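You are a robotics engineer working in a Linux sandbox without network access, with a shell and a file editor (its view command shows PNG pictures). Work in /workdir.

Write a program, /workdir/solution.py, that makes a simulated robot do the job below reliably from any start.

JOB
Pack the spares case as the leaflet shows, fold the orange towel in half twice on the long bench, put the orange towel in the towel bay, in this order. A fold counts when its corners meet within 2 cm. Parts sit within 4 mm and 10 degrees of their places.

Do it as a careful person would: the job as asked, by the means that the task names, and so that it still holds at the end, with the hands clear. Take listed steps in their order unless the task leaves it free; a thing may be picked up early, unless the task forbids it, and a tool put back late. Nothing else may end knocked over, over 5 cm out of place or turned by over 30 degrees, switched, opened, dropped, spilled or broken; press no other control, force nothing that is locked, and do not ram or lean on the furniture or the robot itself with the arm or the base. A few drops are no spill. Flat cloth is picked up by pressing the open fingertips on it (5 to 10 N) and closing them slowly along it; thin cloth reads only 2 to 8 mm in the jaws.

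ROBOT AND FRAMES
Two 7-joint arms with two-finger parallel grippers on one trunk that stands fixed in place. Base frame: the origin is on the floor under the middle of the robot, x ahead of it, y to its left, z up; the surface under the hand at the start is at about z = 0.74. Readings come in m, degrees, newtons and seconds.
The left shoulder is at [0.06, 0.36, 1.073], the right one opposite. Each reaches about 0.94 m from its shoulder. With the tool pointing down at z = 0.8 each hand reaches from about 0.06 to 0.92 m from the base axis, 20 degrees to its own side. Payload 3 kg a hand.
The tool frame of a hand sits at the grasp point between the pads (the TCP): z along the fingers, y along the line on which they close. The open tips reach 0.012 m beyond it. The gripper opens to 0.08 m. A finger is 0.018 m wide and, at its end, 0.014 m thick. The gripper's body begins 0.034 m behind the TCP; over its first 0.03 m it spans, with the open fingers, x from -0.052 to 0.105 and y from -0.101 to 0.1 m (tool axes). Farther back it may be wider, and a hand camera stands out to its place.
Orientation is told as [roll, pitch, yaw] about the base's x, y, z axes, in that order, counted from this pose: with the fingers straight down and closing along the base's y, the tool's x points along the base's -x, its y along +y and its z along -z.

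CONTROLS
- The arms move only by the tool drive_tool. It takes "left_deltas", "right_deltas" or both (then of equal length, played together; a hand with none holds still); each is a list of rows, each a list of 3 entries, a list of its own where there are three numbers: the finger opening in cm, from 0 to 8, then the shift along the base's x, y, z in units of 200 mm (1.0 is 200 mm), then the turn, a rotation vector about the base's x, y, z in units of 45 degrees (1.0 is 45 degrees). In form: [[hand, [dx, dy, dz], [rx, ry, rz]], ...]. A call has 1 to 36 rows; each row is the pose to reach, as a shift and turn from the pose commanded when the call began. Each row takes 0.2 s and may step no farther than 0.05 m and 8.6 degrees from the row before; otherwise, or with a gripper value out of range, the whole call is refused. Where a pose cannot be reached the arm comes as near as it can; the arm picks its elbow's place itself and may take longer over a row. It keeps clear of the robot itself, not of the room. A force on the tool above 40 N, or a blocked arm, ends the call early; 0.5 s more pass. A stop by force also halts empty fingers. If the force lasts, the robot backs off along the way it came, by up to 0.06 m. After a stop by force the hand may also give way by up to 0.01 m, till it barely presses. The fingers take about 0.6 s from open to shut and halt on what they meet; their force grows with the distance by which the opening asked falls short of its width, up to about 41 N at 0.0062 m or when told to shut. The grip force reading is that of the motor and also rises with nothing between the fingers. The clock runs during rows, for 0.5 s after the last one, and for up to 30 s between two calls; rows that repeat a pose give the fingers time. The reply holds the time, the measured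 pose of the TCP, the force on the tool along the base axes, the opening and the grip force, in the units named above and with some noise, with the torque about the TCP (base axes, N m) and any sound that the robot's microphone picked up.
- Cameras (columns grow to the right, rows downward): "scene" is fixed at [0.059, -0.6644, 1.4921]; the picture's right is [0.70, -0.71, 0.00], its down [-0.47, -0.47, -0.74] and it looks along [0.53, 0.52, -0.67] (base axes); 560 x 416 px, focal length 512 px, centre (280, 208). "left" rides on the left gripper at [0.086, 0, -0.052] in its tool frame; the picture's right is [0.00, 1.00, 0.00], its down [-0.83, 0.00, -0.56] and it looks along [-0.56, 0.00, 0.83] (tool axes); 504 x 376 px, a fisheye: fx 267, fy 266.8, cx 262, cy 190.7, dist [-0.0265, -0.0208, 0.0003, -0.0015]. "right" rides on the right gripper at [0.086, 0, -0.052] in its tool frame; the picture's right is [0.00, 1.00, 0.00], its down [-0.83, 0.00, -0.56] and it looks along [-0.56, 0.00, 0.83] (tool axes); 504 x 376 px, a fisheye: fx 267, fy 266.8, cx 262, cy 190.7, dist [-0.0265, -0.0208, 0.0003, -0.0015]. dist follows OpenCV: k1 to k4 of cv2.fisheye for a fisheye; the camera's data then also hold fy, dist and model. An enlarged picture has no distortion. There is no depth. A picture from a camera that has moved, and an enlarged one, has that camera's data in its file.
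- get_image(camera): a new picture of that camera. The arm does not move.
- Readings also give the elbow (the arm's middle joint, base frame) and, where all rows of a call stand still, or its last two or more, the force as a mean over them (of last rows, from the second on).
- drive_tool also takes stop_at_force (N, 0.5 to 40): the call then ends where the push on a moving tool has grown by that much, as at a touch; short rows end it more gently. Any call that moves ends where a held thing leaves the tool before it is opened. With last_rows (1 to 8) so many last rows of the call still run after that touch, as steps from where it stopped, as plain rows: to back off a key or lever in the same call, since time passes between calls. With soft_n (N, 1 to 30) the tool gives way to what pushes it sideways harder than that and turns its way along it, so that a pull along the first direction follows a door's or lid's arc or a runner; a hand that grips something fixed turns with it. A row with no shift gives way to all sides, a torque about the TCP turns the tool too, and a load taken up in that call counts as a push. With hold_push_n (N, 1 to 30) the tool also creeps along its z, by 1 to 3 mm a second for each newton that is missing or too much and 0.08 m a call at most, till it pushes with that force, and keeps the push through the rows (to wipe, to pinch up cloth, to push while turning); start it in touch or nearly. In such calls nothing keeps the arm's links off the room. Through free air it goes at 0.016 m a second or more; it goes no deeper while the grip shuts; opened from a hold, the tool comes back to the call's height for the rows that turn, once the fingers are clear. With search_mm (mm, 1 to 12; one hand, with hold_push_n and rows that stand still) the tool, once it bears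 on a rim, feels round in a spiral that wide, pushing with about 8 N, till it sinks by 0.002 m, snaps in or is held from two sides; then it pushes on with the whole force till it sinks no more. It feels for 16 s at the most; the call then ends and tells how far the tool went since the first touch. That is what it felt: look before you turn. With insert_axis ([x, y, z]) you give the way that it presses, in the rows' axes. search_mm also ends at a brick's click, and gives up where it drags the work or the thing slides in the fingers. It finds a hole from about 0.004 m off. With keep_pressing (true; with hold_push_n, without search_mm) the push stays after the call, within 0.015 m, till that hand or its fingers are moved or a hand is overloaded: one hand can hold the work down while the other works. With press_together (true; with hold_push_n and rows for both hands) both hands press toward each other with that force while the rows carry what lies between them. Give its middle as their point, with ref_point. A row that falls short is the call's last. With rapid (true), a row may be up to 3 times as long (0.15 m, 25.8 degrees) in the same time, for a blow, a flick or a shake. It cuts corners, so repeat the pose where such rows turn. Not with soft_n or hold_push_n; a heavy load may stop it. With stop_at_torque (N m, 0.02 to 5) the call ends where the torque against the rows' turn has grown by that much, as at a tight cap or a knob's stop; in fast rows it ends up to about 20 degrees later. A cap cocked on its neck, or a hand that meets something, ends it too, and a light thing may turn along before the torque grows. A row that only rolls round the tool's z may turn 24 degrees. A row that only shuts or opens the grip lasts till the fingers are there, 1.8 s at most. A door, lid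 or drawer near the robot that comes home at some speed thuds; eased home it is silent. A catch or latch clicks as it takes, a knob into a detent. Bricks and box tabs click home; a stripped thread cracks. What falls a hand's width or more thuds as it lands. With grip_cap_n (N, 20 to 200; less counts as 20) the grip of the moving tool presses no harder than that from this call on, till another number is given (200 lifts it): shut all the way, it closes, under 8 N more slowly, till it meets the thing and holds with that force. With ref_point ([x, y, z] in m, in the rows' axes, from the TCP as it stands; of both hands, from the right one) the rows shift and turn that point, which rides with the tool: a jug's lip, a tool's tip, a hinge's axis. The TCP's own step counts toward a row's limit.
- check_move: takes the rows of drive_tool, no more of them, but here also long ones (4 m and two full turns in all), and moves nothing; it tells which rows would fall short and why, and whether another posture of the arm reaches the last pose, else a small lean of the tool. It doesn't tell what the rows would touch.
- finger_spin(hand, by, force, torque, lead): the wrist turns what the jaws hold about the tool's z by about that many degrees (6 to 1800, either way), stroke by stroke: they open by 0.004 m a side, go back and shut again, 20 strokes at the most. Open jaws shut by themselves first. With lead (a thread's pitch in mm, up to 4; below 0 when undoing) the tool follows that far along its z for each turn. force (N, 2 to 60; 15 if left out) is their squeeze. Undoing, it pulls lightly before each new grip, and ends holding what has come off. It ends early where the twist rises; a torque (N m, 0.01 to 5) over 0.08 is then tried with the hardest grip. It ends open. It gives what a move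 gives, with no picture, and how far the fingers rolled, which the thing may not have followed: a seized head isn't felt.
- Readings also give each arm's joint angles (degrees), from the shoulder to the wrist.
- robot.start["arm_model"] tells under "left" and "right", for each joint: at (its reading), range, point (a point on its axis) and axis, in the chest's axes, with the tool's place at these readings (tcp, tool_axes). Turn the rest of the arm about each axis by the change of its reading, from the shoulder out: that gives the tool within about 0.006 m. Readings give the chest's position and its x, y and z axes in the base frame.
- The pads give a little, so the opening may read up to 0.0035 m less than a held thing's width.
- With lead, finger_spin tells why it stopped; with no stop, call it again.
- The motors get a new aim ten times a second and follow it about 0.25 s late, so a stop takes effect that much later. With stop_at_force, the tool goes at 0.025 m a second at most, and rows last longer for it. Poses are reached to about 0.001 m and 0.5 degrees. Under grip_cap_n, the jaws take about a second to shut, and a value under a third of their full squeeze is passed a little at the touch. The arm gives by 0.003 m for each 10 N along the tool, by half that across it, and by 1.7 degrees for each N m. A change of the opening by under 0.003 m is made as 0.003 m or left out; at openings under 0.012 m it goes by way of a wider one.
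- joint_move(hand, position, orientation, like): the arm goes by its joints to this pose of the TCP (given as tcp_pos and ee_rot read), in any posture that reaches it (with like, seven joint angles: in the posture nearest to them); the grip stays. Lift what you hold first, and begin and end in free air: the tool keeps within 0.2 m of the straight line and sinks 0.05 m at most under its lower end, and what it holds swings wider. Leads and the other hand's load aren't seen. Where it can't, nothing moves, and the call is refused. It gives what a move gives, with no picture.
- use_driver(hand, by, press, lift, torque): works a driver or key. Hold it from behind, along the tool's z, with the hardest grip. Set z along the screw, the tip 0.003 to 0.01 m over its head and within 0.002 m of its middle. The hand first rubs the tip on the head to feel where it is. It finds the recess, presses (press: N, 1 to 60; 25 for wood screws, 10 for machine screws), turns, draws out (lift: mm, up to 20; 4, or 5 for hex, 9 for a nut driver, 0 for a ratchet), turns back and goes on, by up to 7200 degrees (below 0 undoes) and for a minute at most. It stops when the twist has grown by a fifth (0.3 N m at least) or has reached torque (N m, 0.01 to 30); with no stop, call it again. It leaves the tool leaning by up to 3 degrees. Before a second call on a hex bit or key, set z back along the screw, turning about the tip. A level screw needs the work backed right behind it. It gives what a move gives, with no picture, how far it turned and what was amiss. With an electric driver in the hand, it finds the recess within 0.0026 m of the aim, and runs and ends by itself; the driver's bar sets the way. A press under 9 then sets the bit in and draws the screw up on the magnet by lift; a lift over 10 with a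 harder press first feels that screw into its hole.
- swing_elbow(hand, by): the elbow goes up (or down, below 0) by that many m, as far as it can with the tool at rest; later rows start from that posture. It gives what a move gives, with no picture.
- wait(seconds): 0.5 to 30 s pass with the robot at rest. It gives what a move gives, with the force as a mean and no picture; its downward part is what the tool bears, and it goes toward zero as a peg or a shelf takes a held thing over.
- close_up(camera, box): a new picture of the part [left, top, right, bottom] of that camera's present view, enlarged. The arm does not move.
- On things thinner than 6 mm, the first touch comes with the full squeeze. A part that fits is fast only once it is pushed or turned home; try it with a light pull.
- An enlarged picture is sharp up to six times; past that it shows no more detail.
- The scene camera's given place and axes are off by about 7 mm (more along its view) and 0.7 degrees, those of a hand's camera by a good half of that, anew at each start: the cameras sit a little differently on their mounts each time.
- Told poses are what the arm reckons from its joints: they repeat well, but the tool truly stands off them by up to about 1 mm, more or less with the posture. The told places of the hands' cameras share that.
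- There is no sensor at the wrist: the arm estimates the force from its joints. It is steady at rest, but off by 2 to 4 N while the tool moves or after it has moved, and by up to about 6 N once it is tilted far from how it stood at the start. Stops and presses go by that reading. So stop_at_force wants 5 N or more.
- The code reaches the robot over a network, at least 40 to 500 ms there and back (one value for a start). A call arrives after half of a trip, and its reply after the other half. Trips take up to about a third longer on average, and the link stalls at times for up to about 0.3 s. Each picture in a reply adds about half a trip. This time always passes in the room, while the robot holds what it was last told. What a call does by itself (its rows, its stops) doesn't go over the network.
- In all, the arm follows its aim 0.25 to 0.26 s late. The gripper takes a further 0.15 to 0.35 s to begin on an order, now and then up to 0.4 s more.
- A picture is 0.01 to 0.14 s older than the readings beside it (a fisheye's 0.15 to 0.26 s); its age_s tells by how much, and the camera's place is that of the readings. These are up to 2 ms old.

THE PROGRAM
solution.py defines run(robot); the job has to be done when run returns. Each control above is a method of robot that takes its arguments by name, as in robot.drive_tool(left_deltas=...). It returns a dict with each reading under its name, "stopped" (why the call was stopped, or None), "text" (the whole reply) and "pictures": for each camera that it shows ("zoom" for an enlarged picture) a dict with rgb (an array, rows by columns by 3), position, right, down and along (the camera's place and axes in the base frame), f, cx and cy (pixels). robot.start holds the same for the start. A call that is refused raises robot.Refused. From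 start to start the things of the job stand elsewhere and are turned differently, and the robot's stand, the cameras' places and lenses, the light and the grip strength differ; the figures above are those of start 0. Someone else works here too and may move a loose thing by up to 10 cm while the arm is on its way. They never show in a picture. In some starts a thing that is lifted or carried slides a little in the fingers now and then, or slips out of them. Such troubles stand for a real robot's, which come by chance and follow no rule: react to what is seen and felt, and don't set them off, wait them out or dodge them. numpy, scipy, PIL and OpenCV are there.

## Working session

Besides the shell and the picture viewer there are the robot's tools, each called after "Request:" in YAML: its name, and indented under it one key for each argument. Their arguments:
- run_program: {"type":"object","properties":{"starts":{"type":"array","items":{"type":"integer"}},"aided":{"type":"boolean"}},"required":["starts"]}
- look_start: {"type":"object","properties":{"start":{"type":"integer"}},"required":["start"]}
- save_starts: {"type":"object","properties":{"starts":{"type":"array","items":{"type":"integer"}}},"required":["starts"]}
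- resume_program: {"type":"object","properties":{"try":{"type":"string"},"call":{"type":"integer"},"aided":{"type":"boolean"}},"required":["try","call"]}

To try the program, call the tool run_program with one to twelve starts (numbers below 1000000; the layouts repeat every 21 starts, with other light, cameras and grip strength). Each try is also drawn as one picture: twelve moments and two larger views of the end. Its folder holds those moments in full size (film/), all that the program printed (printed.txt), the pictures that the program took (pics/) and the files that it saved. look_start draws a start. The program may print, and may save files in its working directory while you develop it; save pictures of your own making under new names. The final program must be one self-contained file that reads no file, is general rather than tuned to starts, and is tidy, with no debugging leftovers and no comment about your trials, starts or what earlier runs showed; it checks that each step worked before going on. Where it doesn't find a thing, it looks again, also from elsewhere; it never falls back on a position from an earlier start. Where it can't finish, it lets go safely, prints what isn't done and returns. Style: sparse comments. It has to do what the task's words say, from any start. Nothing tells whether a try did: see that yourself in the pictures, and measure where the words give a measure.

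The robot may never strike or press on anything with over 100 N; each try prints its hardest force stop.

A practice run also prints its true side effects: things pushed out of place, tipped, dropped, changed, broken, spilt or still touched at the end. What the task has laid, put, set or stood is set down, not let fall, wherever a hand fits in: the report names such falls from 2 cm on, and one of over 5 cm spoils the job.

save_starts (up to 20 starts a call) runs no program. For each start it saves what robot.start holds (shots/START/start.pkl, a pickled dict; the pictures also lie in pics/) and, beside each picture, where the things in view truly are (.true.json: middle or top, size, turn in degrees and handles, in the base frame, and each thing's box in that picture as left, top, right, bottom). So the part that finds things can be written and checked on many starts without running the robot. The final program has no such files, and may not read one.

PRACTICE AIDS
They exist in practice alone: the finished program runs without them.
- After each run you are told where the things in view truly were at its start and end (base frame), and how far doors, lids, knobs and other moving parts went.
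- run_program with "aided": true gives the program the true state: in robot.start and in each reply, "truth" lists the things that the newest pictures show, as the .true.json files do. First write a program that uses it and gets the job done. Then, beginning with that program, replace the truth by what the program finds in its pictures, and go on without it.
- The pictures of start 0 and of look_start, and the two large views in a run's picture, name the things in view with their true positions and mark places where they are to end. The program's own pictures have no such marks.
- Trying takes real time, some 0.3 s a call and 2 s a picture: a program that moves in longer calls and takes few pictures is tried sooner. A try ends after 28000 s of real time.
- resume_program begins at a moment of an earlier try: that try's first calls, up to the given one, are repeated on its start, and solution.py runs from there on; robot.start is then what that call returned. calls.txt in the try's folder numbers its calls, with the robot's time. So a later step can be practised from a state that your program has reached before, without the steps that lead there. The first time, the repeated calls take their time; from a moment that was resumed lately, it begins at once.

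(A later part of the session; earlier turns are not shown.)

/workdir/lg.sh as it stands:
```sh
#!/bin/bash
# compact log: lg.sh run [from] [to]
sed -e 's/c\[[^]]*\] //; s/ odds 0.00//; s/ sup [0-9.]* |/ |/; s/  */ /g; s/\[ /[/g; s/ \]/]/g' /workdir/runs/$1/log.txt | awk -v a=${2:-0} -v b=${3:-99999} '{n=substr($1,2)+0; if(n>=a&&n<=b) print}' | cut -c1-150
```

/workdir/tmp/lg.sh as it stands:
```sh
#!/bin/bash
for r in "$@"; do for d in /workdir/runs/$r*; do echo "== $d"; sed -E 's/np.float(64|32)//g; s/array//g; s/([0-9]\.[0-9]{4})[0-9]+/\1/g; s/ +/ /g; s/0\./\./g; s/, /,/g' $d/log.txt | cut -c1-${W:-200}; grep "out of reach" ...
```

```bash
cd /workdir && cat src/00_core.py
```

```text
"""Pack the spares case, fold the orange towel twice and lay it in the towel bay."""
import copy
import itertools

import cv2
import numpy as np
from scipy import ndimage
from scipy.optimize import least_squares, minimize
from scipy.spatial.transform import Rotation

BENCH = 0.74
UP = np.array([0.0, 0.0, 1.0])
DOWNWARD = np.diag([-1.0, 1.0, -1.0])
SIDE = {"left": 1, "right": -1}
OTHER = {"left": "right", "right": "left"}
SHOULDER = {hand: np.array([0.06, 0.36 * side, 1.073]) for hand, side in SIDE.items()}
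LENS, SIGHT = np.array([0.086, 0.0, -0.052]), np.array([-0.56, 0.0, 0.83])
TIP = 0.012
SAFE, TALLEST = 0.9, 0.825
ORIGIN = np.zeros(3), np.eye(3)
PLAY = 0.0045


class Trouble(Exception):
    """A step did not come off."""


# ---------------------------------------------------------------- geometry

def unit(v):
    v = np.asarray(v, float)
    return v / (np.linalg.norm(v, axis=-1, keepdims=True) + 1e-12)


def norm(v):
    return np.linalg.norm(v, axis=-1)


def wrap(degrees):
    return (degrees + 180.0) % 360.0 - 180.0


def turn(vector):
    return Rotation.from_rotvec(vector).as_matrix()


def spin(degrees):
    c, s = np.cos(np.radians(degrees)), np.sin(np.radians(degrees))
    return np.array([[c, -s, 0], [s, c, 0], [0, 0, 1.0]])


def lean(degrees):
    c, s = np.cos(np.radians(degrees)), np.sin(np.radians(degrees))
    return np.array([[c, 0, s], [0, 1.0, 0], [-s, 0, c]])


def tool(yaw, pitch=0.0):
    """Tool axes; a positive pitch raises the camera's side."""
    return spin(yaw) @ lean(pitch) @ DOWNWARD


def heading(v):
    return np.degrees(np.arctan2(v[1], v[0]))


def bearing(degrees):
    return spin(degrees)[:, 0]


def at(xy, z):
    return np.array([xy[0], xy[1], z], float)


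def angle(a, b):
    return np.degrees(np.arccos(np.clip(np.sum(unit(a) * unit(b), -1), -1, 1)))


def swing(a, b):
    """The rotation vector of the shortest turn from direction a to b."""
    axis = np.cross(a, b)
    if norm(axis) < 1e-9:
        axis = np.cross(a, [0.6, 0.8, 0.0])
    return unit(axis) * np.radians(angle(a, b))


def turn_between(Ra, Rb):
    return Rotation.from_matrix(Rb @ Ra.T).as_rotvec()


def yaw_and_tilt(R):
    tilt = swing(-UP, R[:, 2])
    return heading(-(turn(-tilt) @ R)[:, 0]), tilt


# ---------------------------------------------------------------- pictures

class View:
    """A picture with the place of its camera."""

    def __init__(self, data, mount=np.zeros(6)):
        self.data = data
        self.rgb = np.ascontiguousarray(data["rgb"])
        self.shape = self.rgb.shape[:2]
        self.focal = np.array([data["f"], data.get("fy", data["f"])], float)
        self.centre = np.array([data["cx"], data["cy"]], float) - 0.5
        self.dist = data["dist"] if data.get("model") == "fisheye" else None
        u, _, vt = np.linalg.svd(np.array([data["right"], data["down"], data["along"]], float).T)
        self.told = np.array(data["position"], float), u @ vt
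        self.hidden = np.zeros(self.shape, bool)
        self.maps = {}
        self.remount(mount)

    def remount(self, mount):
        position, axes = self.told
        self.eye = position + axes @ mount[:3]
        self.axes = axes @ turn(mount[3:])

    def project(self, points):
        c = (np.asarray(points) - self.eye) @ self.axes
        if self.dist is None:
            return self.centre + self.focal * c[..., :2] / np.maximum(c[..., 2:], 1e-3)
        r = np.hypot(c[..., 0], c[..., 1]) + 1e-12
        t = np.minimum(np.arctan2(r, c[..., 2]), 1.4)
        bent = t * (1 + sum(k * t ** (2 * i + 2) for i, k in enumerate(self.dist)))
        return self.centre + self.focal * c[..., :2] * (bent / r)[..., None]

    def on_plane(self, z):
        """For an enlarged picture: the points at a height that its pixels show."""
        u, v = np.meshgrid(np.arange(self.shape[1]), np.arange(self.shape[0]))
        rays = np.dstack([(np.dstack([u, v]) - self.centre) / self.focal, np.ones(self.shape)]) @ self.axes.T
        return self.eye + rays * (z - self.eye[2]) / np.minimum(rays[..., 2:], -0.05)

    def inside(self, pixels, border=0):
        return ((pixels >= border) & (pixels <= np.array(self.shape[::-1]) - 1 - border)).all(-1)

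    def sample(self, image, pixels):
        flat = np.float32(pixels).reshape(-1, pixels.shape[-2], 2)
        got = cv2.remap(image, flat, None, cv2.INTER_LINEAR)
        return got.reshape(pixels.shape[:-1] + image.shape[2:])

    def colour(self):
        if "colour" not in self.maps:
            self.maps["colour"] = cv2.GaussianBlur(np.float32(self.rgb), (0, 0), 0.8) / 255
        return self.maps["colour"]

    def tone(self):
        """Log ratios of red and of blue to green, and log brightness."""
        if "tone" not in self.maps:
            r, g, b = cv2.split(np.log(self.colour() + 0.02))
            self.maps["tone"] = cv2.merge([r - g, b - g, (r + g + b) / 3])
        return self.maps["tone"]

    def cover(self, *hulls):
        """The pixels within the convex hulls of sets of points."""
        mask = np.zeros(self.shape, np.uint8)
        for points in hulls:
            if ((points - self.eye) @ self.axes[:, 2]).min() > 0.005:
                cv2.fillConvexPoly(mask, cv2.convexHull(np.int32(self.project(points).clip(-9e3, 9e3))), 1)
        return mask > 0

    def sees(self, pixels, border=2):
        return self.inside(pixels, border) & (self.sample(self.hidden.view(np.uint8), pixels) == 0)


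# ---------------------------------------------------------------- the arms

def box_corners(low, high):
    return np.array(list(itertools.product(*zip(low, high))))


def hand_boxes(opening):
    """The gripper as boxes (low corner, high corner) in the tool frame; the four of the fingers come first."""
    g = opening / 2
    return np.array([
        [[-0.009, g, -0.012], [0.009, g + 0.0155, TIP]],
        [[-0.009, -g - 0.0155, -0.012], [0.009, -g, TIP]],
        [[-0.011, g + 0.004, -0.036], [0.011, g + 0.027, -0.010]],
        [[-0.011, -g - 0.027, -0.036], [0.011, -g - 0.004, -0.010]],
        [[-0.021, -0.103, -0.070], [0.021, 0.103, -0.034]],
        [[-0.032, -0.105, -0.130], [0.032, 0.105, -0.065]],
        [[-0.052, -0.018, -0.086], [-0.020, 0.018, -0.044]],
        [[0.076, -0.016, -0.087], [0.101, 0.016, -0.054]],
        [[0.076, -0.016, -0.087], [0.113, 0.016, -0.068]],
        [[0.020, -0.008, -0.102], [0.085, 0.008, -0.070]],
        [[-0.050, -0.050, -0.290], [0.050, 0.050, -0.110]],
        [[-0.066, -0.090, -0.160], [0.066, 0.090, -0.115]],
    ])


def hand_gaps(p, R, opening, points):
    """For stacks of poses: how far each box of the hand is from the nearest of some points."""
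    points = points[norm(points - p.mean(0)) < 0.32 + norm(p - p.mean(0)).max()]
    boxes = hand_boxes(opening)
    if not len(points):
        return np.ones((len(p), len(boxes)))
    local = np.float32((points - p[:, None]) @ R)
    gaps = []
    for low, high in np.float32(boxes):
        x, y, z = (np.maximum(low[k] - local[..., k], local[..., k] - high[k]) for k in range(3))
        outside = np.sqrt(np.maximum(x, 0) ** 2 + np.maximum(y, 0) ** 2 + np.maximum(z, 0) ** 2)
        gaps.append((outside + np.minimum(np.maximum(np.maximum(x, y), z), 0)).min(1))
    return np.array(gaps).T


def hide_hand(view):
    p, R = view.tool
    g = view.opening / 2
    pad = box_corners([-0.0095, g - 0.0007, -0.007], [0.0095, g + 0.0157, TIP])
    link = np.r_[box_corners([-0.01, g + 0.007, -0.007], [0.01, g + 0.017, -0.005]),
                 box_corners([-0.012, g + 0.017, -0.026], [0.012, g + 0.028, -0.021])]
    root = box_corners([-0.012, g + 0.011, -0.04], [0.012, g + 0.028, -0.021])
    body = [box_corners([-0.025, y, -0.06], [0.024, y + 0.03, -0.033]) for y in np.arange(-0.105, 0.1, 0.03)]
    pieces = [piece * [1, side, 1] for piece in (pad, link, root) for side in (1, -1)] + body
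    view.hidden = view.cover(*[piece @ R.T + p for piece in pieces])


def posture(hand, p, R):
    """Wrist, elbow and joints 5 to 7 of an arm with its elbow up, for stacks of tool poses."""
    shoulder = SHOULDER[hand]
    upper, fore = 0.3266, 0.3928
    z = R[..., 2]
    flange = p - 0.207 * z
    out = unit((flange - shoulder) * [1, 1, 0])
    offset = unit(np.cross(z, np.cross(out, UP)))
    for _ in range(8):
        wrist = flange - 0.088 * offset
        span = norm(wrist - shoulder)
        line = unit(wrist - shoulder)
        across = unit(np.cross(UP, line))
        over = np.cross(line, across)
        s = np.clip(span, 0.1, upper + fore - 1e-3)
        a = np.arccos((upper ** 2 + s ** 2 - fore ** 2) / (2 * upper * s))[..., None]
        b = np.arccos((fore ** 2 + s ** 2 - upper ** 2) / (2 * fore * s))[..., None] + 0.2116
        forearm = np.cos(b) * line - np.sin(b) * over
        offset = unit(offset + unit(forearm - np.sum(forearm * z, -1, keepdims=True) * z))
    elbow = shoulder + upper * (np.cos(a) * line + np.sin(a) * over)
    hinge = np.cross(offset, z)
    q7 = np.degrees(np.arctan2(np.sum(offset * R[..., 1], -1), -np.sum(offset * R[..., 0], -1)))
    return wrist, elbow, span, angle(hinge, across), angle(forearm, z), wrap(SIDE[hand] * -q7 + 45) - 45


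def strain(hand, p, R, nearest=0.3):
    """How awkward tool poses are for an arm: 0 is easy, 1 and more is out of reach."""
    _, _, span, q5, q6, q7 = posture(hand, p, R)
    return np.max([(span - 0.62) / 0.09, 1 + (nearest - span) / 0.1, (q5 - 45) / 70, (25 - q6) / 35, (q6 - 115) / 40,
                   (np.abs(q7 + 45) - 115) / 42, 0 * span], axis=0)


def arms_apart(left, right):
    """The room between the forearms and wrists of the two arms at their tool poses."""
    t = np.linspace(0, 1, 7)[:, None]
    links = []
    for hand, (p, R) in zip(SIDE, (left, right)):
        wrist, elbow = posture(hand, p, R)[:2]
        links.append(np.r_[elbow + t * (wrist - elbow), p - (0.14 + 0.12 * t) * R[:, 2]])
    return norm(links[0][:, None] - links[1]).min() - 0.11


def leaning(hand, p, R, degrees):
    """Tool axes with the fingers leaning away from the shoulder, which stretches the reach."""
    axis = np.cross(unit((p - SHOULDER[hand]) * [1, 1, 0]), UP)
    return turn(np.radians(degrees) * axis) @ R


def eased(hand, p, R, limit=0.7):
    """The tool's axes, leaning no more than the reach calls for."""
    leans = np.array(sorted(range(-24, 40, 3), key=abs))
    options = leaning(hand, p, R, leans[:, None])
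    load = strain(hand, np.tile(p, (len(options), 1)), options)
    return options[np.argmin(np.maximum(load, limit) + 0.003 * np.abs(leans))]


def viewpoint(hand, eye, target, yaw):
    """The easiest tool pose, turned little from a yaw, with the camera at an eye and facing a target; and its cost."""
    yaws = np.arange(0, 360, 15)
    R = np.array([turn(swing(tool(y) @ SIGHT, target - eye)) @ tool(y) for y in yaws])
    p = eye - R @ LENS
    cost = np.maximum(strain(hand, p, R), 0.5) + 0.001 * np.abs(wrap(yaws - yaw)) + 0.004 * angle(R[..., 2], -UP)
    return (p[cost.argmin()], R[cost.argmin()]), cost.min()


def route(hand, start, end, t):
    """Poses at the fractions t of the way between two, turning so that the wrist stays within its range."""
    (yaw0, tilt0), (yaw1, tilt1) = yaw_and_tilt(start[1]), yaw_and_tilt(end[1])
    middle0, middle1 = (heading(p - SHOULDER[hand]) - 45 * SIDE[hand] for p in (start[0], end[0]))
    sweep = wrap(yaw1 - middle1) - wrap(yaw0 - middle0) + wrap(middle1 - middle0)
    if abs(sweep) > 335:
        sweep = wrap(sweep)
    t = np.asarray(t)[:, None]
    R = turn(tilt0 + t * (tilt1 - tilt0)) @ turn(np.radians(yaw0 + t * sweep) * UP) @ DOWNWARD
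    return start[0] + t * (end[0] - start[0]), R


def rows_needed(hand, start, end):
    _, R = route(hand, start, end, np.linspace(0, 1, 13))
    turning = np.degrees(norm(Rotation.from_matrix(R[1:] @ R[:-1].transpose(0, 2, 1)).as_rotvec())).max() * 12
    return max(norm(end[0] - start[0]) / 0.048, turning / 8.2)


class Rig:
    """The robot's controls in terms of poses in the base frame."""

    def __init__(self, robot):
        self.robot = robot
        self.now = robot.start
        self.asked = {hand: 0.08 for hand in SIDE}
        self.mount = {hand: np.zeros(6) for hand in SIDE}
        self.lens = {}
        for hand in SIDE:
            data = robot.start["pictures"][hand]
            p, R = self.pose(hand)
            local = {key: R.T @ data[key] for key in ("right", "down", "along")}
            self.lens[hand] = View({**data, **local, "position": R.T @ (data["position"] - p)})

    def pose(self, hand):
        R = Rotation.from_euler("xyz", self.now[hand + "_ee_rot"], degrees=True).as_matrix() @ DOWNWARD
        return np.array(self.now[hand + "_tcp_pos"], float), R

    def opening(self, hand):
        return self.now[hand + "_opening"]

    def wait(self, seconds):
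        self.now = self.robot.wait(seconds=seconds)

    def drive(self, rows, **options):
        """Play rows of (position, axes, opening) for one or both hands; returns why they were stopped, if they were."""
        count = len(next(iter(rows.values())))
        for first in range(0, count, 36):
            deltas = {}
            for hand, poses in rows.items():
                p0, R0 = poses[first - 1][:2] if first else self.pose(hand)
                deltas[hand + "_deltas"] = [
                    [float(np.clip(g * 100, 0, 8)), ((p - p0) / 0.2).tolist(),
                     (np.degrees(turn_between(R0, R)) / 45).tolist()] for p, R, g in poses[first:first + 36]]
                self.asked[hand] = poses[first:first + 36][-1][2]
            self.now = self.robot.drive_tool(**deltas, **options)
            if self.now["stopped"] or "out of reach" in self.now["text"]:
                return self.now["stopped"] or "out of reach"
        return None

    def move_both(self, stops, grip=None, pace=1.0, rest=0, **options):
        """Move hands through as many stops each, in step."""
        rows = {hand: [] for hand in stops}
        paths = [[self.pose(hand), *stops[hand]] for hand in stops]
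        for legs in zip(*[list(zip(path, path[1:])) for path in paths]):
            count = int(max(rows_needed(hand, *leg) for hand, leg in zip(stops, legs)) / pace) + 1
            for hand, leg in zip(stops, legs):
                g = self.asked[hand] if grip is None else grip
                rows[hand] += [(p, R, g) for p, R in zip(*route(hand, *leg, np.arange(1, count + 1) / count))]
        return self.drive({hand: poses + poses[-1:] * rest for hand, poses in rows.items()}, **options)

    def move(self, hand, *stops, **options):
        return self.move_both({hand: stops}, **options)

    def go(self, stops, **options):
        """Like move_both, for free air: a move that is cut short is an error."""
        stopped = self.move_both(stops, **options)
        if stopped:
            raise Trouble(f"a move was cut short ({stopped})")

    def over(self, hand, height=SAFE):
        p, R = self.pose(hand)
        return at(p, max(p[2], height)), R

    def park(self, *hands):
        """Take empty hands up and out to their sides, with the elbows up."""
        homes = {hand: (np.array([0.4, 0.63 * SIDE[hand], 1.05]), tool(0)) for hand in hands}
        away = [hand for hand in hands if self.miss(hand, *homes[hand]) > 0.02]
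        if away and self.move_both({hand: [self.over(hand), homes[hand]] for hand in away}):
            for hand in away:
                self.move(hand, self.over(hand))
                self.move(hand, homes[hand])
        for hand in away:
            like = self.robot.start[hand + "_joint angles"]
            bent = np.abs(np.subtract(self.now[hand + "_joint angles"], like))[[0, 2, 4]].max() > 65
            if bent or self.miss(hand, *homes[hand]) > 0.02:
                try:
                    self.now = self.robot.joint_move(hand=hand, position=homes[hand][0].tolist(),
                                                     orientation=[0, 0, 0], like=list(like))
                except self.robot.Refused as refusal:
                    raise Trouble(f"the {hand} arm cannot be parked ({refusal})")

    def set_grip(self, hands, openings, **options):
        return self.drive({hand: [(*self.pose(hand), g) for g in openings] for hand in hands}, **options)

    def miss(self, hand, p, R):
        """How far the hand is from a pose, in m, with a degree counted as a millimetre."""
        p0, R0 = self.pose(hand)
        return max(norm(p - p0), np.degrees(norm(turn_between(R0, R))) / 1000)

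    def face(self, hand, eye, target, yaw=None):
        """Bring an empty hand's camera to an eye, or as near as the arm reaches."""
        pose, _ = viewpoint(hand, eye, target, yaw_and_tilt(self.pose(hand)[1])[0] if yaw is None else yaw)
        stopped = self.move(hand, self.over(hand), pose, grip=0.08, rest=2)
        if stopped == "out of reach":
            self.wait(0.5)
        elif stopped:
            raise Trouble(f"a move was cut short ({stopped})")

    def look(self, hand, centre=None, radius=None):
        """A picture from a hand's camera: the whole of it, or enlarged about a point."""
        p, R = self.pose(hand)
        if centre is None:
            data = self.robot.get_image(camera=hand)["pictures"][hand]
        else:
            lens = self.lens[hand]
            local = R.T @ (centre - p)
            half = int(np.clip(lens.focal[0] * np.arctan(radius / norm(local - lens.eye)), 42, 150))
            u, v = np.clip(lens.project(local), half, np.array(lens.shape[::-1]) - half).astype(int).tolist()
            data = self.robot.close_up(camera=hand, box=[u - half, v - half, u + half, v + half])["pictures"]["zoom"]
        view = View(data, self.mount[hand])
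        view.hand, view.tool, view.opening = hand, (p, R), self.opening(hand)
        hide_hand(view)
        return view
```

```bash
cd /workdir && grep -n -E '^\[?(30[5-9]|310|37[2-6]|47[2-7]|58[6-9]|590)\b' runs/058_start10/drive.txt | cut -c1-420 | head -40; head -3 runs/058_start10/drive.txt | cut -c1-400
```

```text
216:305 683.1 1593 [('l', 3, [0.6198, 0.0022, 0.7772], [-0.1, 0.1, -88.8], [-0.9, -0.3, -1.9], 0.0041, 37.3, [39.5, 44.7, -7.4, 98.5, 8.6, 37.5, -61.4]), ('r', 3, [0.6245, -0.2353, 0.7798], [0.3, -0.3, 91.1], [-0.1, 0.7, 0.1], 0.0041, 36.2, [-127.2, -43.2, 140.8, 116.5, 46.3, 37.3, -108.9])] {}  
217:306 685.8 1606 [('l', 15, [0.4415, -0.1125, 0.9202], [-0.1, 0.2, -44.6], [-0.1, -0.6, -1.8], 0.0041, 36.9, [63.6, 21.3, -13.2, 113.9, 6.8, 45.8, 1.9]), ('r', 15, [0.6042, -0.28, 0.9194], [0.1, 0.3, 142.5], [-0.5, 2.4, -0.8], 0.0041, 36.6, [-122.1, -19.4, 130.0, 126.1, 21.4, 43.1, -149.0])] {}  ['left hand out of reach, approached as far as the arm can: row 10 (row 10: the arm would meet the other arm; short by 0.
218:307 688.4 1618 [('l', 19, [0.4231, -0.1341, 0.9153], [-8.4, -3.6, -38.2], [1.6, -0.5, -2.8], 0.0041, 36.9, [20.5, 23.9, 32.9, 117.4, -8.8, 37.2, 18.9]), ('r', 19, [0.596, -0.2807, 0.9127], [12.3, 3.6, 149.4], [-0.3, 0.0, -0.5], 0.0041, 37.3, [-132.4, -17.9, 142.8, 124.4, -1.1, 46.9, -137.0])] {}  ['left hand out of reach, approached as far as the arm can: row 2 (row 2: the arm would meet the other arm; short by 0
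219:308 689.3 1624 [('l', 9, [0.4179, -0.1137, 0.8908], [-12.0, -4.4, -33.4], [-1.5, 0.3, -2.1], 0.0041, 37.2, [17.5, 23.5, 33.8, 123.9, -5.0, 28.9, 18.7]), ('r', 9, [0.5992, -0.2572, 0.8988], [14.2, 3.8, 151.4], [2.2, -1.1, 0.2], 0.0041, 36.9, [-128.1, -22.1, 141.0, 122.1, 1.1, 47.4, -137.5])] {}  ['right hand out of reach, approached as far as the arm can: row 1 (row 1: the arm would meet the other arm; short by 0.
220:309 693.2 1636 [('l', 6, [0.4184, -0.1134, 0.8909], [-11.9, -4.4, -33.4], [-0.4, 0.7, -2.1], 0.0449, 0.1, [17.6, 23.6, 33.8, 123.8, -5.1, 29.0, 18.6]), ('r', 6, [0.5991, -0.2572, 0.8988], [14.1, 3.8, 151.4], [1.2, -1.0, 0.4], 0.0449, 0.0, [-128.1, -22.1, 141.0, 122.2, 1.1, 47.3, -137.5])] {}  
221:310 694.1 1637 [('l', 1, [0.4183, -0.1131, 0.8994], [-11.9, -4.4, -33.4], [-1.0, 0.9, -2.8], 0.0449, 0.0, [17.1, 22.5, 34.4, 123.8, -4.3, 30.0, 18.3]), ('r', 1, [0.5993, -0.2571, 0.8997], [14.1, 3.8, 151.4], [1.4, 0.0, -0.7], 0.0449, 0.0, [-128.0, -22.0, 141.0, 122.2, 1.0, 47.4, -137.5])] {}  
269:372 898.8 2172 [('l', 3, [0.5625, -0.0119, 0.7776], [-0.2, 0.2, -89.9], [-1.3, -0.4, -2.4], 0.0041, 36.5, [19.6, 41.0, 17.0, 107.9, -20.0, 34.3, -40.5]), ('r', 3, [0.5638, -0.2515, 0.778], [0.0, -0.1, 90.4], [-0.3, 3.2, 0.2], 0.0055, 8.2, [-11.2, 29.3, 20.1, 131.7, -25.6, 22.5, -60.1])] {}  
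270:373 902.6 2190 [('l', 15, [0.3574, -0.1998, 0.9188], [-0.1, 0.2, -20.0], [0.1, 0.8, -0.3], 0.0041, 36.5, [46.9, 25.8, 16.4, 107.6, -9.3, 48.0, 47.9]), ('r', 15, [0.5773, -0.2792, 0.9197], [0.0, 0.2, 164.6], [1.3, 0.7, -0.1], 0.0052, 7.6, [-35.9, 12.2, 44.6, 132.1, -13.6, 39.8, -146.1])] {}  ['left hand out of reach, approached as far as the arm can: row 13 (row 13: the arm would meet the other arm; short by 0.02 
271:374 906.9 2214 [('l', 18, [0.3979, -0.04, 0.7761], [-0.2, -0.2, -14.8], [-0.1, 0.2, 0.2], 0.0041, 36.9, [51.1, 28.1, -1.1, 131.2, 1.7, 20.4, 33.7]), ('r', 18, [0.6231, -0.1001, 0.7759], [0.1, -0.1, 165.2], [1.5, 2.9, 2.1], 0.0052, 7.2, [-14.5, 49.9, 41.1, 106.6, -48.0, 42.6, -111.1])] {}  
272:375 910.4 2227 [('l', 6, [0.397, -0.0404, 0.7754], [-0.3, -0.2, -14.8], [0.0, 0.3, -0.8], 0.0452, 0.1, [51.1, 28.2, -1.0, 131.2, 1.7, 20.3, 33.8]), ('r', 6, [0.6232, -0.1, 0.776], [0.1, -0.1, 165.2], [1.5, 2.8, 1.7], 0.0452, 0.1, [-14.5, 49.9, 41.1, 106.6, -48.0, 42.7, -111.2])] {}  
273:376 912.5 2233 [('l', 3, [0.398, -0.0407, 0.9001], [-0.2, -0.1, -14.8], [0.2, 1.7, -1.4], 0.0452, 0.1, [51.1, 11.0, -1.2, 132.7, 0.6, 36.1, 34.6]), ('r', 3, [0.6234, -0.1005, 0.8992], [0.1, -0.1, 165.2], [-0.3, -1.3, 1.0], 0.0452, 0.1, [-22.8, 38.0, 52.4, 109.3, -38.1, 52.3, -116.5])] {}  
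346:472 1209.0 2976 [('l', 3, [0.5753, -0.021, 0.7771], [-0.2, 0.2, -93.4], [0.2, 1.3, -2.0], 0.0041, 36.9, [15.2, 44.3, 22.2, 103.7, -25.9, 37.3, -40.8]), ('r', 3, [0.5617, -0.2552, 0.7796], [0.3, 0.0, 86.6], [0.8, 1.1, -0.9], 0.0041, 37.1, [-124.2, -35.6, 141.0, 129.9, 47.3, 30.0, -107.5])] {}  
347:473 1212.0 2994 [('l', 15, [0.4192, -0.126, 0.9191], [-0.1, -0.1, -44.4], [0.6, -0.3, -1.3], 0.0041, 36.7, [28.9, 22.5, 25.8, 114.6, -13.4, 45.6, 18.0]), ('r', 15, [0.5841, -0.2873, 0.9198], [0.1, 0.2, 141.2], [-0.5, 1.3, 0.8], 0.0041, 37.2, [-120.2, -15.5, 128.2, 130.6, 18.3, 41.1, -146.1])] {}  ['left hand out of reach, approached as far as the arm can: row 10 (row 10: the arm would meet the other arm; short by
348:474 1213.5 3003 [('l', 19, [0.415, -0.1321, 0.918], [-2.7, -1.1, -42.4], [0.5, -0.3, -1.5], 0.0041, 36.6, [28.2, 22.5, 26.6, 115.5, -10.8, 43.1, 18.3]), ('r', 19, [0.5832, -0.2865, 0.9172], [5.9, 2.4, 144.9], [0.1, 0.3, -0.5], 0.0041, 37.3, [-137.8, -12.7, 147.0, 129.4, 1.5, 42.4, -136.3])] {}  ['left hand out of reach, approached as far as the arm can: row 1 (row 1: the arm would meet the other arm; short by 0.0
349:475 1214.3 3008 [('l', 9, [0.4117, -0.1113, 0.8935], [-7.1, -3.1, -36.7], [1.7, 0.5, -2.6], 0.0041, 37.2, [25.1, 21.6, 27.3, 122.9, -6.4, 33.1, 18.6]), ('r', 9, [0.5882, -0.261, 0.9003], [8.6, 2.7, 147.5], [0.7, 0.5, -0.3], 0.0041, 37.0, [-133.2, -17.5, 145.4, 126.5, 2.8, 43.3, -136.4])] {}  ['right hand out of reach, approached as far as the arm can: row 1 (row 1: the arm would meet the other arm; short by 0.016
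350:476 1217.4 3018 [('l', 6, [0.4124, -0.1106, 0.8937], [-7.0, -3.1, -36.7], [1.5, 1.5, -2.6], 0.0449, 0.0, [25.1, 21.5, 27.2, 122.8, -6.5, 33.3, 18.6]), ('r', 6, [0.5884, -0.26, 0.9001], [8.6, 2.7, 147.5], [-0.1, 1.6, 0.2], 0.0452, 0.1, [-133.2, -17.6, 145.4, 126.5, 2.8, 43.3, -136.3])] {}  
351:477 1218.3 3020 [('l', 1, [0.4127, -0.1105, 0.8996], [-7.0, -3.1, -36.7], [1.5, 0.6, -3.2], 0.0449, 0.1, [24.8, 20.8, 27.5, 122.8, -6.0, 34.0, 18.3]), ('r', 1, [0.5885, -0.26, 0.9001], [8.6, 2.7, 147.5], [-0.1, 1.5, 0.2], 0.0452, 0.0, [-133.2, -17.6, 145.4, 126.5, 2.9, 43.3, -136.3])] {}  
433:586 1535.4 3837 [('l', 3, [0.5775, 0.0015, 0.7759], [0.0, 0.1, -90.0], [0.3, 0.4, -1.9], 0.0041, 37.0, [16.4, 42.0, 18.6, 106.8, -22.1, 34.8, -41.0]), ('r', 3, [0.578, -0.2381, 0.7787], [0.4, -0.1, 90.0], [0.2, 0.0, 0.1], 0.0041, 37.0, [-9.7, 31.0, 20.2, 128.1, -24.7, 24.9, -59.5])] {}  
434:587 1539.3 3854 [('l', 16, [0.3556, -0.2026, 0.92], [-0.1, 0.0, -19.4], [0.5, 0.5, -2.3], 0.0041, 37.1, [43.5, 26.5, 20.4, 107.2, -11.9, 48.4, 50.5]), ('r', 16, [0.5778, -0.2792, 0.92], [-0.3, -0.1, 164.8], [0.4, 0.9, 0.7], 0.0038, 37.3, [-36.6, 12.5, 45.3, 131.8, -13.4, 40.1, -146.6])] {}  ['left hand out of reach, approached as far as the arm can: row 14 (row 14: the arm would meet the other arm; short by 0.018
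435:588 1543.6 3874 [('l', 18, [0.3963, -0.0401, 0.7753], [0.0, -0.1, -14.5], [1.7, -0.3, -1.6], 0.0038, 37.5, [47.5, 28.2, 2.1, 131.2, -2.9, 20.6, 37.5]), ('r', 18, [0.6232, -0.0999, 0.7748], [0.2, 0.0, 165.5], [0.4, 1.9, 2.6], 0.0038, 36.7, [-15.3, 50.6, 42.0, 106.4, -49.3, 43.3, -110.7])] {}  
436:589 1546.7 3884 [('l', 6, [0.3964, -0.0399, 0.7752], [-0.1, 0.0, -14.5], [1.4, -0.3, -1.8], 0.0449, 0.0, [47.4, 28.2, 2.2, 131.2, -2.8, 20.5, 37.4]), ('r', 6, [0.6234, -0.1, 0.7748], [0.4, 0.0, 165.5], [1.1, 1.2, 2.0], 0.0449, 0.0, [-15.2, 50.6, 41.9, 106.4, -49.3, 43.4, -110.7])] {}  
437:590 1548.8 3887 [('l', 3, [0.3966, -0.0398, 0.8999], [-0.1, 0.0, -14.5], [-1.0, 1.0, -1.7], 0.0449, 0.0, [46.0, 10.9, 3.8, 132.8, -1.1, 36.2, 36.2]), ('r', 3, [0.6242, -0.1012, 0.901], [0.4, 0.0, 165.5], [-0.2, 1.3, -1.0], 0.0449, 0.0, [-22.7, 37.9, 52.4, 109.0, -38.1, 52.6, -116.8])] {}  
1 1.4 2 [('l', 4, [0.6695, 0.1847, 1.0025], [0.0, 0.0, 0.0], [-0.1, 0.0, 0.0], 0.08, 0.1, [12.9, 18.4, 3.5, 104.2, -1.3, 57.4, 16.9]), ('r', 4, [0.454, -0.2927, 1.0325], [0.0, 0.0, 0.0], [0.1, 0.4, 0.0], 0.08, 0.1, [5.7, -23.2, 3.9, 148.8, 1.9, 54.5, 8.2])] {}  
4 3.8 9 [('l', 4, [0.6695, 0.1847, 1.0025], [0.0, 0.0, 0.0], [0.0, 0.0, 0.0], 0.0449, 0.2, [12.9, 18.4, 3.5, 104.2, -1.3, 57.4, 16.9]), ('r', 4, [0.454, -0.2927, 1.0325], [0.0, 0.0, 0.0], [0.2, 0.3, 0.0], 0.0449, 0.2, [5.7, -23.2, 3.9, 148.8, 1.9, 54.5, 8.2])] {}  
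7 6.2 14 [('l', 4, [0.6695, 0.1847, 1.0025], [0.0, 0.0, 0.0], [0.0, 0.0, 0.0], 0.0099, 0.1, [12.9, 18.4, 3.5, 104.2, -1.3, 57.4, 16.9]), ('r', 4, [0.454, -0.2927, 1.0325], [0.0, 0.0, 0.0], [0.2, 0.3, 0.0], 0.0099, 0.0, [5.7, -23.2, 3.9, 148.8, 1.9, 54.5, 8.2])] {}  
```

```bash
cd /workdir && ./lg.sh 058_start1 | awk '/END line/ {f=1} f' | cut -c1-220 | head -70; echo ======; ./lg.sh 058_start8 | awk '/END line/ {f=1} f' | cut -c1-220 | head -70
```

```text
[273] END linesp 0.4/0 sealpo 1.2/0 greapo 1.9/0 moutmo 2.1/0 markbe 1.4/0 defobo 0.8/0 valvin 1.0/0 valvst 0.2/0 inflni 2.5/0 torcba 1.3/0
[279] LOOK 1 t=575 [0.653 -0.131] sides [140 173 184 254] stray 45 TRUE d [68 102 134 163 243 249] z [3 12 42 3]
[279] spread_by_edge False
[283] pinch True [('r', [0.72, -0.208], 0.0059)]
[286] spread_by_tip None
[292] LOOK 1 t=607 [0.561 -0.132] sides [253 274 274 212] stray 38 TRUE d [204 222 255 276 324 349] z [4 3 5 3]
[297] pinch True [('l', [0.42, -0.082], 0.0038), ('r', [0.554, -0.269], 0.0046)]
[302] lay True
[302] spread_by_edge True
[309] LOOK 1 t=647 [0.563 -0.125] sides [275 272 267 281] stray 9 TRUE d [249 267 272 276 373 380] z [3 3 6 3]
[314] pinch True [('l', [0.556, -0.007], 0.0046), ('r', [0.567, -0.244], 0.0035)]
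[318] lay True
[318] fold_once True
[325] LOOK 2 t=695 [0.535 -0.072] sides [281 133 282 140] stray 8 TRUE d [3 5 271 274 275 277] z [5 10 11 4]
[325] is_strip True
[329] pinch False [('l', [0.642, 0.011], 0.0493), ('r', [0.671, -0.074], 0.05)]
[329] fold_again False
[335] LOOK 2 t=722 [0.533 -0.075] sides [278 133 280 139] stray 6 TRUE d [3 5 271 274 275 277] z [5 10 11 4]
[335] is_strip True
[340] pinch True [('l', [0.639, 0.008], 0.0109), ('r', [0.668, -0.078], 0.0073)]
[343] fold_again True
[350] LOOK 4 t=755 [0.467 -0.099] sides [139 138 152 140] stray 6 TRUE d [3 4 4 14 14 17] z [3 9 12 21]
[350] gap 15.1 [15. 1.5]
[355] pinch True [('l', [0.436, -0.155], 0.0073)]
[365] LOOK 4 t=790 [0.453 -0.109] sides [136 136 148 140] stray 6 TRUE d [5 7 9 14 14 19] z [3 8 5 23]
[365] gap 7.1 [7. 1.]
[365] FOLDED t=790
[371] case sup 0.59 shift [0.5 0.8] 0.06 [-0.1 2.2]
[375] pinch True [('r', [0.452, -0.108], 0.0196)]
[379] stow None
[385] LOOK 4 t=833 [0.678 -0.455] sides [146 135 152 138] stray 10 TRUE d [6 8 9 14 17 19] z [8 13 10 26]
[385] gap 11.2 [11. 2.]
[385] in_bay True
[385] put_away True
[385] INSPECT
[391] case sup 0.48 shift [1.4 -0.3] 0.07 [1.2 2.]
[391] confirm line spool tilt 0.3 sc 1.07 con 0.82 m 0.55 odds 0.05 | err [2.3 1.9 1.5] ttilt 0
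[391] confirm seal pot tilt 0.2 sc 0.97 con 0.82 m 0.30 odds 0.05 | err [2.3 2.1 1.7] ttilt 0
[391] confirm grease pot tilt 0.5 sc 1.04 con 0.81 m 0.50 odds 0.05 | err [1.6 2.1 1.3] ttilt 0
[391] confirm mouthpiece tilt 0.1 sc 1.17 con 0.79 m 0.92 odds 0.05 | err [1.7 2.3 2.5] ttilt 0
[391] confirm marker beacon tilt 0.4 sc 0.83 con 0.68 m 0.33 odds 0.05 | err [2. 2.2 2.1] ttilt 0
[391] confirm defog bottle tilt 0.1 sc 1.01 con 0.72 m 0.63 odds 0.05 | err [1.3 2.2 1.5] ttilt 0
[391] confirm valve insert tilt 0.0 sc 0.78 con 0.78 m -0.09 odds 0.05 | err [2.5 1.4 -0.9] ttilt 0
[391] confirm valve stopper tilt 0.0 sc 0.55 con 0.51 m -0.00 odds 0.05 | err [0.8 2.3 0.8] ttilt 0
[391] confirm inflator nipple tilt 0.1 sc 0.52 con 0.35 m 0.31 odds 0.05 | err [3.3 1. 0.9] ttilt 0
[391] confirm torch battery tilt 0.2 sc 0.91 con 0.69 m 0.48 odds 0.05 | err [-0.4 1.2 1.2] ttilt 0
[391] INSPECTED [] t=845
[391] END linesp 0.4/0 sealpo 1.2/0 greapo 1.9/0 moutmo 2.1/0 markbe 1.4/0 defobo 0.8/0 valvin 1.0/0 valvst 0.2/0 inflni 2.5/0 torcba 1.3/0
[393] END linesp 0.4/0 sealpo 1.2/0 greapo 1.9/0 moutmo 2.1/0 markbe 1.4/0 defobo 0.8/0 valvin 1.0/0 valvst 0.2/0 inflni 2.5/0 torcba 1.3/0
[393] END towel TRUE d [6 8 9 14 17 19] z [8 13 10 26] t 853.2 real 2102.8270621299744
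======
[281] END linesp 1.3/0 sealpo 1.2/0 greapo 1.6/0 moutmo 1.7/0 markbe 1.1/0 defobo 2.3/0 valvin 2.1/0 valvst 5.5/30 inflni 1.4/0 torcba 1.9/0
[281] SEARCH valve stopper
[287] find valve stopper None
[293] find valve stopper None
[299] find valve stopper None
[305] find valve stopper None
[311] find valve stopper None
[317] find valve stopper None
[323] find valve stopper None
[330] find valve stopper None
[338] find valve stopper None
[345] find valve stopper None
[352] find valve stopper None
[352] TROUBLE in search : the valve stopper is not in sight
[352] TROUBLE in pack : the valve stopper is not in sight
[353] INSPECT
[359] case sup 0.70 shift [0.2 0.1] 0.02 [-1.3 1.1]
[359] confirm line spool tilt 0.1 sc 1.22 con 0.90 m 0.71 odds 0.05 | err [-0.6 0.2 1.] ttilt 0
[359] confirm seal pot tilt 0.2 sc 1.09 con 0.86 m 0.48 odds 0.05 | err [-0.9 0.2 1.] ttilt 0
[359] confirm grease pot tilt 0.2 sc 1.02 con 0.82 m 0.40 odds 0.05 | err [-0.3 -0.5 0.6] ttilt 0
[359] confirm mouthpiece tilt 0.3 sc 1.20 con 0.83 m 0.83 odds 0.05 | err [-0.1 -0.3 1.2] ttilt 0
[359] confirm marker beacon tilt 0.2 sc 0.90 con 0.74 m 0.34 odds 0.05 | err [-1.1 0.7 1.9] ttilt 0
[359] confirm defog bottle tilt 0.3 sc 1.10 con 0.80 m 0.65 odds 0.05 | err [-0.7 -0.4 0.9] ttilt 0
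[359] confirm valve insert tilt 0.1 sc 0.91 con 0.88 m -0.03 odds 0.05 | err [-0.3 0.4 0.8] ttilt 0
[359] confirm inflator nipple tilt 0.1 sc 0.60 con 0.40 m 0.39 odds 0.05 | err [-0.2 0.8 0.5] ttilt 0
[359] confirm torch battery tilt 0.2 sc 1.10 con 0.81 m 0.59 odds 0.05 | err [-0.1 -0.2 0.3] ttilt 0
[359] INSPECTED ['valve stopper'] t=851
[359] END linesp 1.3/0 sealpo 1.2/0 greapo 1.6/0 moutmo 1.7/0 markbe 1.1/0 defobo 2.3/0 valvin 2.1/0 valvst 5.5/30 inflni 1.4/0 torcba 1.9/0
[359] SEARCH valve stopper
[365] find valve stopper None
[371] find valve stopper None
[377] find valve stopper None
[383] find valve stopper None
[389] find valve stopper None
[395] find valve stopper None
[401] find valve stopper None
[409] find valve stopper None
[418] find valve stopper None
[425] find valve stopper None
[432] find valve stopper None
[432] TROUBLE in search : the valve stopper is not in sight
[432] TROUBLE in pack : the valve stopper is not in sight
[433] INSPECT
[439] case sup 0.72 shift [-0.1 -0.] -0.02 [-1.4 1.1]
[439] confirm line spool tilt 0.2 sc 1.24 con 0.90 m 0.74 odds 0.05 | err [-0.6 0.5 1.2] ttilt 0
[439] confirm seal pot tilt 0.2 sc 1.11 con 0.86 m 0.52 odds 0.05 | err [-0.9 0.3 0.9] ttilt 0
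[439] confirm grease pot tilt 0.1 sc 1.03 con 0.81 m 0.44 odds 0.05 | err [-0.3 -0.3 0.3] ttilt 0
[439] confirm mouthpiece tilt 0.3 sc 1.21 con 0.83 m 0.84 odds 0.05 | err [-0.3 -0.1 1.2] ttilt 0
[439] confirm marker beacon tilt 0.1 sc 0.89 con 0.72 m 0.35 odds 0.05 | err [-1.1 0.7 1.7] ttilt 0
[439] confirm defog bottle tilt 0.1 sc 1.10 con 0.80 m 0.66 odds 0.05 | err [-0.5 -0.2 0.9] ttilt 0
[439] confirm valve insert tilt 0.0 sc 0.91 con 0.89 m -0.03 odds 0.05 | err [-0.3 0.5 0.7] ttilt 0
[439] confirm inflator nipple tilt 0.0 sc 0.68 con 0.47 m 0.40 odds 0.05 | err [-0.3 0.7 1.2] ttilt 0
[439] confirm torch battery tilt 0.1 sc 1.10 con 0.81 m 0.59 odds 0.05 | err [-0.2 -0.1 0.3] ttilt 0
[439] INSPECTED ['valve stopper'] t=1063
[439] END linesp 1.3/0 sealpo 1.2/0 greapo 1.6/0 moutmo 1.7/0 markbe 1.1/0 defobo 2.3/0 valvin 2.1/0 valvst 5.5/30 inflni 1.4/0 torcba 1.9/0
[445] LOOK 1 t=1075 [0.667 -0.136] sides [159 228 179 160] stray 30 TRUE d [49 98 101 161 216 246] z [3 4 40 3]
[447] pinch False [('l', [0.686, -0.085], 0.04), ('r', [0.746, -0.202], 0.04)]
[447] spread_by_edge True
[453] LOOK 1 t=1098 [0.667 -0.136] sides [159 229 180 158] stray 30 TRUE d [49 98 101 161 216 246] z [3 4 40 3]
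[458] pinch True [('l', [0.686, -0.084], 0.0085), ('r', [0.745, -0.201], 0.0045)]
[462] lay True
[462] spread_by_edge True
[469] LOOK 1 t=1150 [0.602 -0.107] sides [221 257 185 202] stray 30 TRUE d [89 176 194 203 254 281] z [3 3 34 3]
[474] pinch True [('l', [0.563, -0.013], 0.0035), ('r', [0.495, -0.15], 0.0045)]
[479] lay True
[479] spread_by_edge True
[487] LOOK 1 t=1205 [0.559 -0.128] sides [252 278 277 276] stray 9 TRUE d [254 267 269 277 377 378] z [3 5 3 3]
[492] pinch True [('l', [0.651, -0.006], 0.0043), ('r', [0.664, -0.241], 0.0043)]
[496] lay True
[496] spread_by_edge True
```

```bash
cd /workdir && for r in 058_start10 058_start1 058_start8; do echo == $r; grep -E "out of reach" runs/$r/drive.txt | python3 -c "
import sys,re
for l in sys.stdin:
    n=l.split()[0]
    hands=re.findall(r\"\('([lr])', (\d+), (\[[^\]]*\]), (\[[^\]]*\]), \[[^\]]*\], [-0-9.]+, [-0-9.]+, (\[[^\]]*\])\)\",l)
    print(n, ' | '.join(f'{h} {p} {r} {j}' for h,k,p,r,j in hands))
    print('     ', l[l.find('out of reach')-12:][:330].strip())
"; done | cut -c1-330
```

```text
== 058_start10
306 l [0.4415, -0.1125, 0.9202] [-0.1, 0.2, -44.6] [63.6, 21.3, -13.2, 113.9, 6.8, 45.8, 1.9] | r [0.6042, -0.28, 0.9194] [0.1, 0.3, 142.5] [-122.1, -19.4, 130.0, 126.1, 21.4, 43.1, -149.0]
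      ['left hand out of reach, approached as far as the arm can: row 10 (row 10: the arm would meet the other arm; short by 0.036 m and 7.0 degrees)']
307 l [0.4231, -0.1341, 0.9153] [-8.4, -3.6, -38.2] [20.5, 23.9, 32.9, 117.4, -8.8, 37.2, 18.9] | r [0.596, -0.2807, 0.9127] [12.3, 3.6, 149.4] [-132.4, -17.9, 142.8, 124.4, -1.1, 46.9, -137.0]
      ['left hand out of reach, approached as far as the arm can: row 2 (row 2: the arm would meet the other arm; short by 0.011 m and 4.0 degrees)']
308 l [0.4179, -0.1137, 0.8908] [-12.0, -4.4, -33.4] [17.5, 23.5, 33.8, 123.9, -5.0, 28.9, 18.7] | r [0.5992, -0.2572, 0.8988] [14.2, 3.8, 151.4] [-128.1, -22.1, 141.0, 122.1, 1.1, 47.4, -137.5]
      'right hand out of reach, approached as far as the arm can: row 1 (row 1: the arm would meet the other arm; short by 0.018 m and 2.0 degrees)']
373 l [0.3574, -0.1998, 0.9188] [-0.1, 0.2, -20.0] [46.9, 25.8, 16.4, 107.6, -9.3, 48.0, 47.9] | r [0.5773, -0.2792, 0.9197] [0.0, 0.2, 164.6] [-35.9, 12.2, 44.6, 132.1, -13.6, 39.8, -146.1]
      ['left hand out of reach, approached as far as the arm can: row 13 (row 13: the arm would meet the other arm; short by 0.02 m and 5.0 degrees)']
384 l [0.3793, -0.0522, 0.9115] [0.1, -0.2, -13.9] [48.3, 9.3, 3.9, 132.9, -1.4, 37.6, 39.4] | r [0.6049, -0.1658, 0.9077] [1.3, -1.1, 161.7] [-133.5, -20.7, 152.5, 119.3, 13.0, 44.7, -150.8]
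      ['left hand out of reach, approached as far as the arm can: row 18 (row 18: the arm would meet the other arm; short by 0.016 m and 0.0 degrees)']
409 l [0.6983, -0.1273, 0.9009] [2.5, 17.3, -168.9] [12.1, 61.9, 46.3, 65.8, -60.5, 60.9, -104.7] | r [0.4764, -0.1674, 0.9002] [-0.1, 0.1, 6.2] [10.9, 2.2, 13.8, 145.2, -1.0, 32.8, 19.3]
      ['left hand out of reach, approached as far as the arm can: row 23 (row 23: the arm would meet the other arm; short by 0.01 m and 2.0 degrees)']
473 l [0.4192, -0.126, 0.9191] [-0.1, -0.1, -44.4] [28.9, 22.5, 25.8, 114.6, -13.4, 45.6, 18.0] | r [0.5841, -0.2873, 0.9198] [0.1, 0.2, 141.2] [-120.2, -15.5, 128.2, 130.6, 18.3, 41.1, -146.1]
      ['left hand out of reach, approached as far as the arm can: row 10 (row 10: the arm would meet the other arm; short by 0.023 m and 6.0 degrees)']
474 l [0.415, -0.1321, 0.918] [-2.7, -1.1, -42.4] [28.2, 22.5, 26.6, 115.5, -10.8, 43.1, 18.3] | r [0.5832, -0.2865, 0.9172] [5.9, 2.4, 144.9] [-137.8, -12.7, 147.0, 129.4, 1.5, 42.4, -136.3]
      ['left hand out of reach, approached as far as the arm can: row 1 (row 1: the arm would meet the other arm; short by 0.009 m and 4.0 degrees)']
475 l [0.4117, -0.1113, 0.8935] [-7.1, -3.1, -36.7] [25.1, 21.6, 27.3, 122.9, -6.4, 33.1, 18.6] | r [0.5882, -0.261, 0.9003] [8.6, 2.7, 147.5] [-133.2, -17.5, 145.4, 126.5, 2.8, 43.3, -136.4]
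      'right hand out of reach, approached as far as the arm can: row 1 (row 1: the arm would meet the other arm; short by 0.016 m and 2.0 degrees)']
498 l [0.5993, 0.0006, 0.9083] [-0.8, -6.9, -61.1] [18.4, 26.6, 15.5, 109.8, -4.5, 38.8, -25.8] | r [0.6289, -0.1515, 0.9087] [3.0, -7.8, 102.8] [-116.2, -33.5, 130.0, 110.4, 40.7, 56.8, -110.6]
      ['left hand out of reach, approached as far as the arm can: row 17 (row 17: the arm would meet the other arm; short by 0.013 m and 1.0 degrees)']
524 l [0.6672, -0.1208, 0.7622] [0.1, 16.0, -152.6] [18.4, 71.2, 37.8, 63.3, -61.7, 58.6, -84.3]
      ['left hand out of reach, approached as far as the arm can: row 3 (row 3: the arm would meet the other arm; short by 0.008 m and 0.0 degrees)']
540 l [0.6777, 0.0046, 0.9069] [0.0, 0.1, -163.2] [161.1, -82.4, -92.6, 81.1, -82.2, 88.6, -101.2] | r [0.4931, -0.0265, 0.9006] [0.4, 0.0, -0.3] [24.1, 14.5, 13.3, 128.0, -5.0, 37.8, 41.2]
      ['left hand out of reach, approached as far as the arm can: row 22 (row 22: the arm would meet the other arm; short by 0.035 m and 8.0 degrees)']
587 l [0.3556, -0.2026, 0.92] [-0.1, 0.0, -19.4] [43.5, 26.5, 20.4, 107.2, -11.9, 48.4, 50.5] | r [0.5778, -0.2792, 0.92] [-0.3, -0.1, 164.8] [-36.6, 12.5, 45.3, 131.8, -13.4, 40.1, -146.6]
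      ['left hand out of reach, approached as far as the arm can: row 14 (row 14: the arm would meet the other arm; short by 0.018 m and 4.0 degrees)']
598 l [0.6212, -0.0718, 0.9017] [0.1, -7.9, -102.6] [163.8, -82.6, -93.9, 86.3, -78.0, 80.0, -33.5] | r [0.5978, -0.1813, 0.9006] [0.0, -8.0, 80.0] [-118.3, -22.6, 135.0, 124.5, 36.2, 40.9, -88.6]
      ['left hand out of reach, approached as far as the arm can: row 17 (row 17: joint 1 at its end (1 is at the shoulder); short by 0.009 m and 1.0 degrees)']
== 058_start1
326 l [0.638, 0.0206, 0.9011] [-8.6, -11.5, -68.6] [-5.1, 37.6, 37.3, 101.7, -10.8, 44.8, -36.4] | r [0.6717, -0.074, 0.8999] [8.0, -12.0, 107.0] [-136.2, -40.4, 152.6, 88.6, 32.9, 66.2, -103.4]
      ['left hand out of reach, approached as far as the arm can: row 16 (row 16: the arm would meet the other arm; short by 0.01 m and 1.0 degrees)']
== 058_start8
48 r [0.5673, -0.4359, 0.8496] [7.5, 31.7, -120.2] [-103.4, 87.6, 76.1, 136.2, -89.4, 47.1, -208.6]
      'right hand out of reach, approached as far as the arm can: row 2 (row 2: joint 7 at its end (1 is at the shoulder); short by 0.008 m and 3.0 degrees)']
50 r [0.5647, -0.4378, 0.9312] [8.4, 31.0, -118.2] [-106.0, 98.7, 90.3, 138.1, -87.5, 65.7, -209.0]
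      'right hand out of reach, approached as far as the arm can: row 2 (row 2: joint 2, 7 at its end (1 is at the shoulder); short by 0.014 m and 6.0 degrees)']
52 r [0.5649, -0.4377, 0.9316] [9.0, 30.8, -117.9] [-106.1, 98.6, 90.3, 138.3, -88.0, 65.5, -208.9]
      'right hand out of reach, approached as far as the arm can: row 1 (row 1: joint 2, 7 at its end (1 is at the shoulder); short by 0.017 m and 8.0 degrees)']
446 l [0.679, -0.0681, 0.9034] [-0.3, -7.7, -63.4] [50.5, 46.0, -22.3, 79.8, 25.1, 52.3, -42.6] | r [0.7456, -0.2023, 0.9005] [-0.1, -8.0, 105.0] [14.9, 38.3, -4.4, 88.4, 13.2, 54.6, -101.4]
      ['left hand out of reach, approached as far as the arm can: row 20 (row 20: the arm would meet the other arm; short by 0.019 m and 2.0 degrees)']
609 l [0.6503, -0.0617, 0.8074] [0.1, -9.8, -89.8] [163.6, -98.5, -91.2, 82.1, -94.3, 78.7, -24.3] | r [0.6881, -0.197, 0.783] [0.6, -10.1, 90.2] [23.0, 42.0, -10.3, 103.1, 28.8, 36.7, -98.2]
      ['left hand out of reach, approached as far as the arm can: row 10 (row 10: joint 1, 2 at its end (1 is at the shoulder); short by 0.044 m and 0.0 degrees)']
610 l [0.651, -0.0622, 0.8073] [0.0, -9.9, -89.8] [163.8, -98.5, -91.1, 81.8, -94.2, 78.7, -24.5] | r [0.6865, -0.1977, 0.7814] [-0.2, -10.1, 89.7] [23.1, 41.7, -10.1, 104.2, 29.3, 35.1, -98.2]
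      ['left hand out of reach, approached as far as the arm can: row 1 (row 1: joint 1, 2 at its end (1 is at the shoulder); short by 0.045 m and 0.0 degrees)']
```

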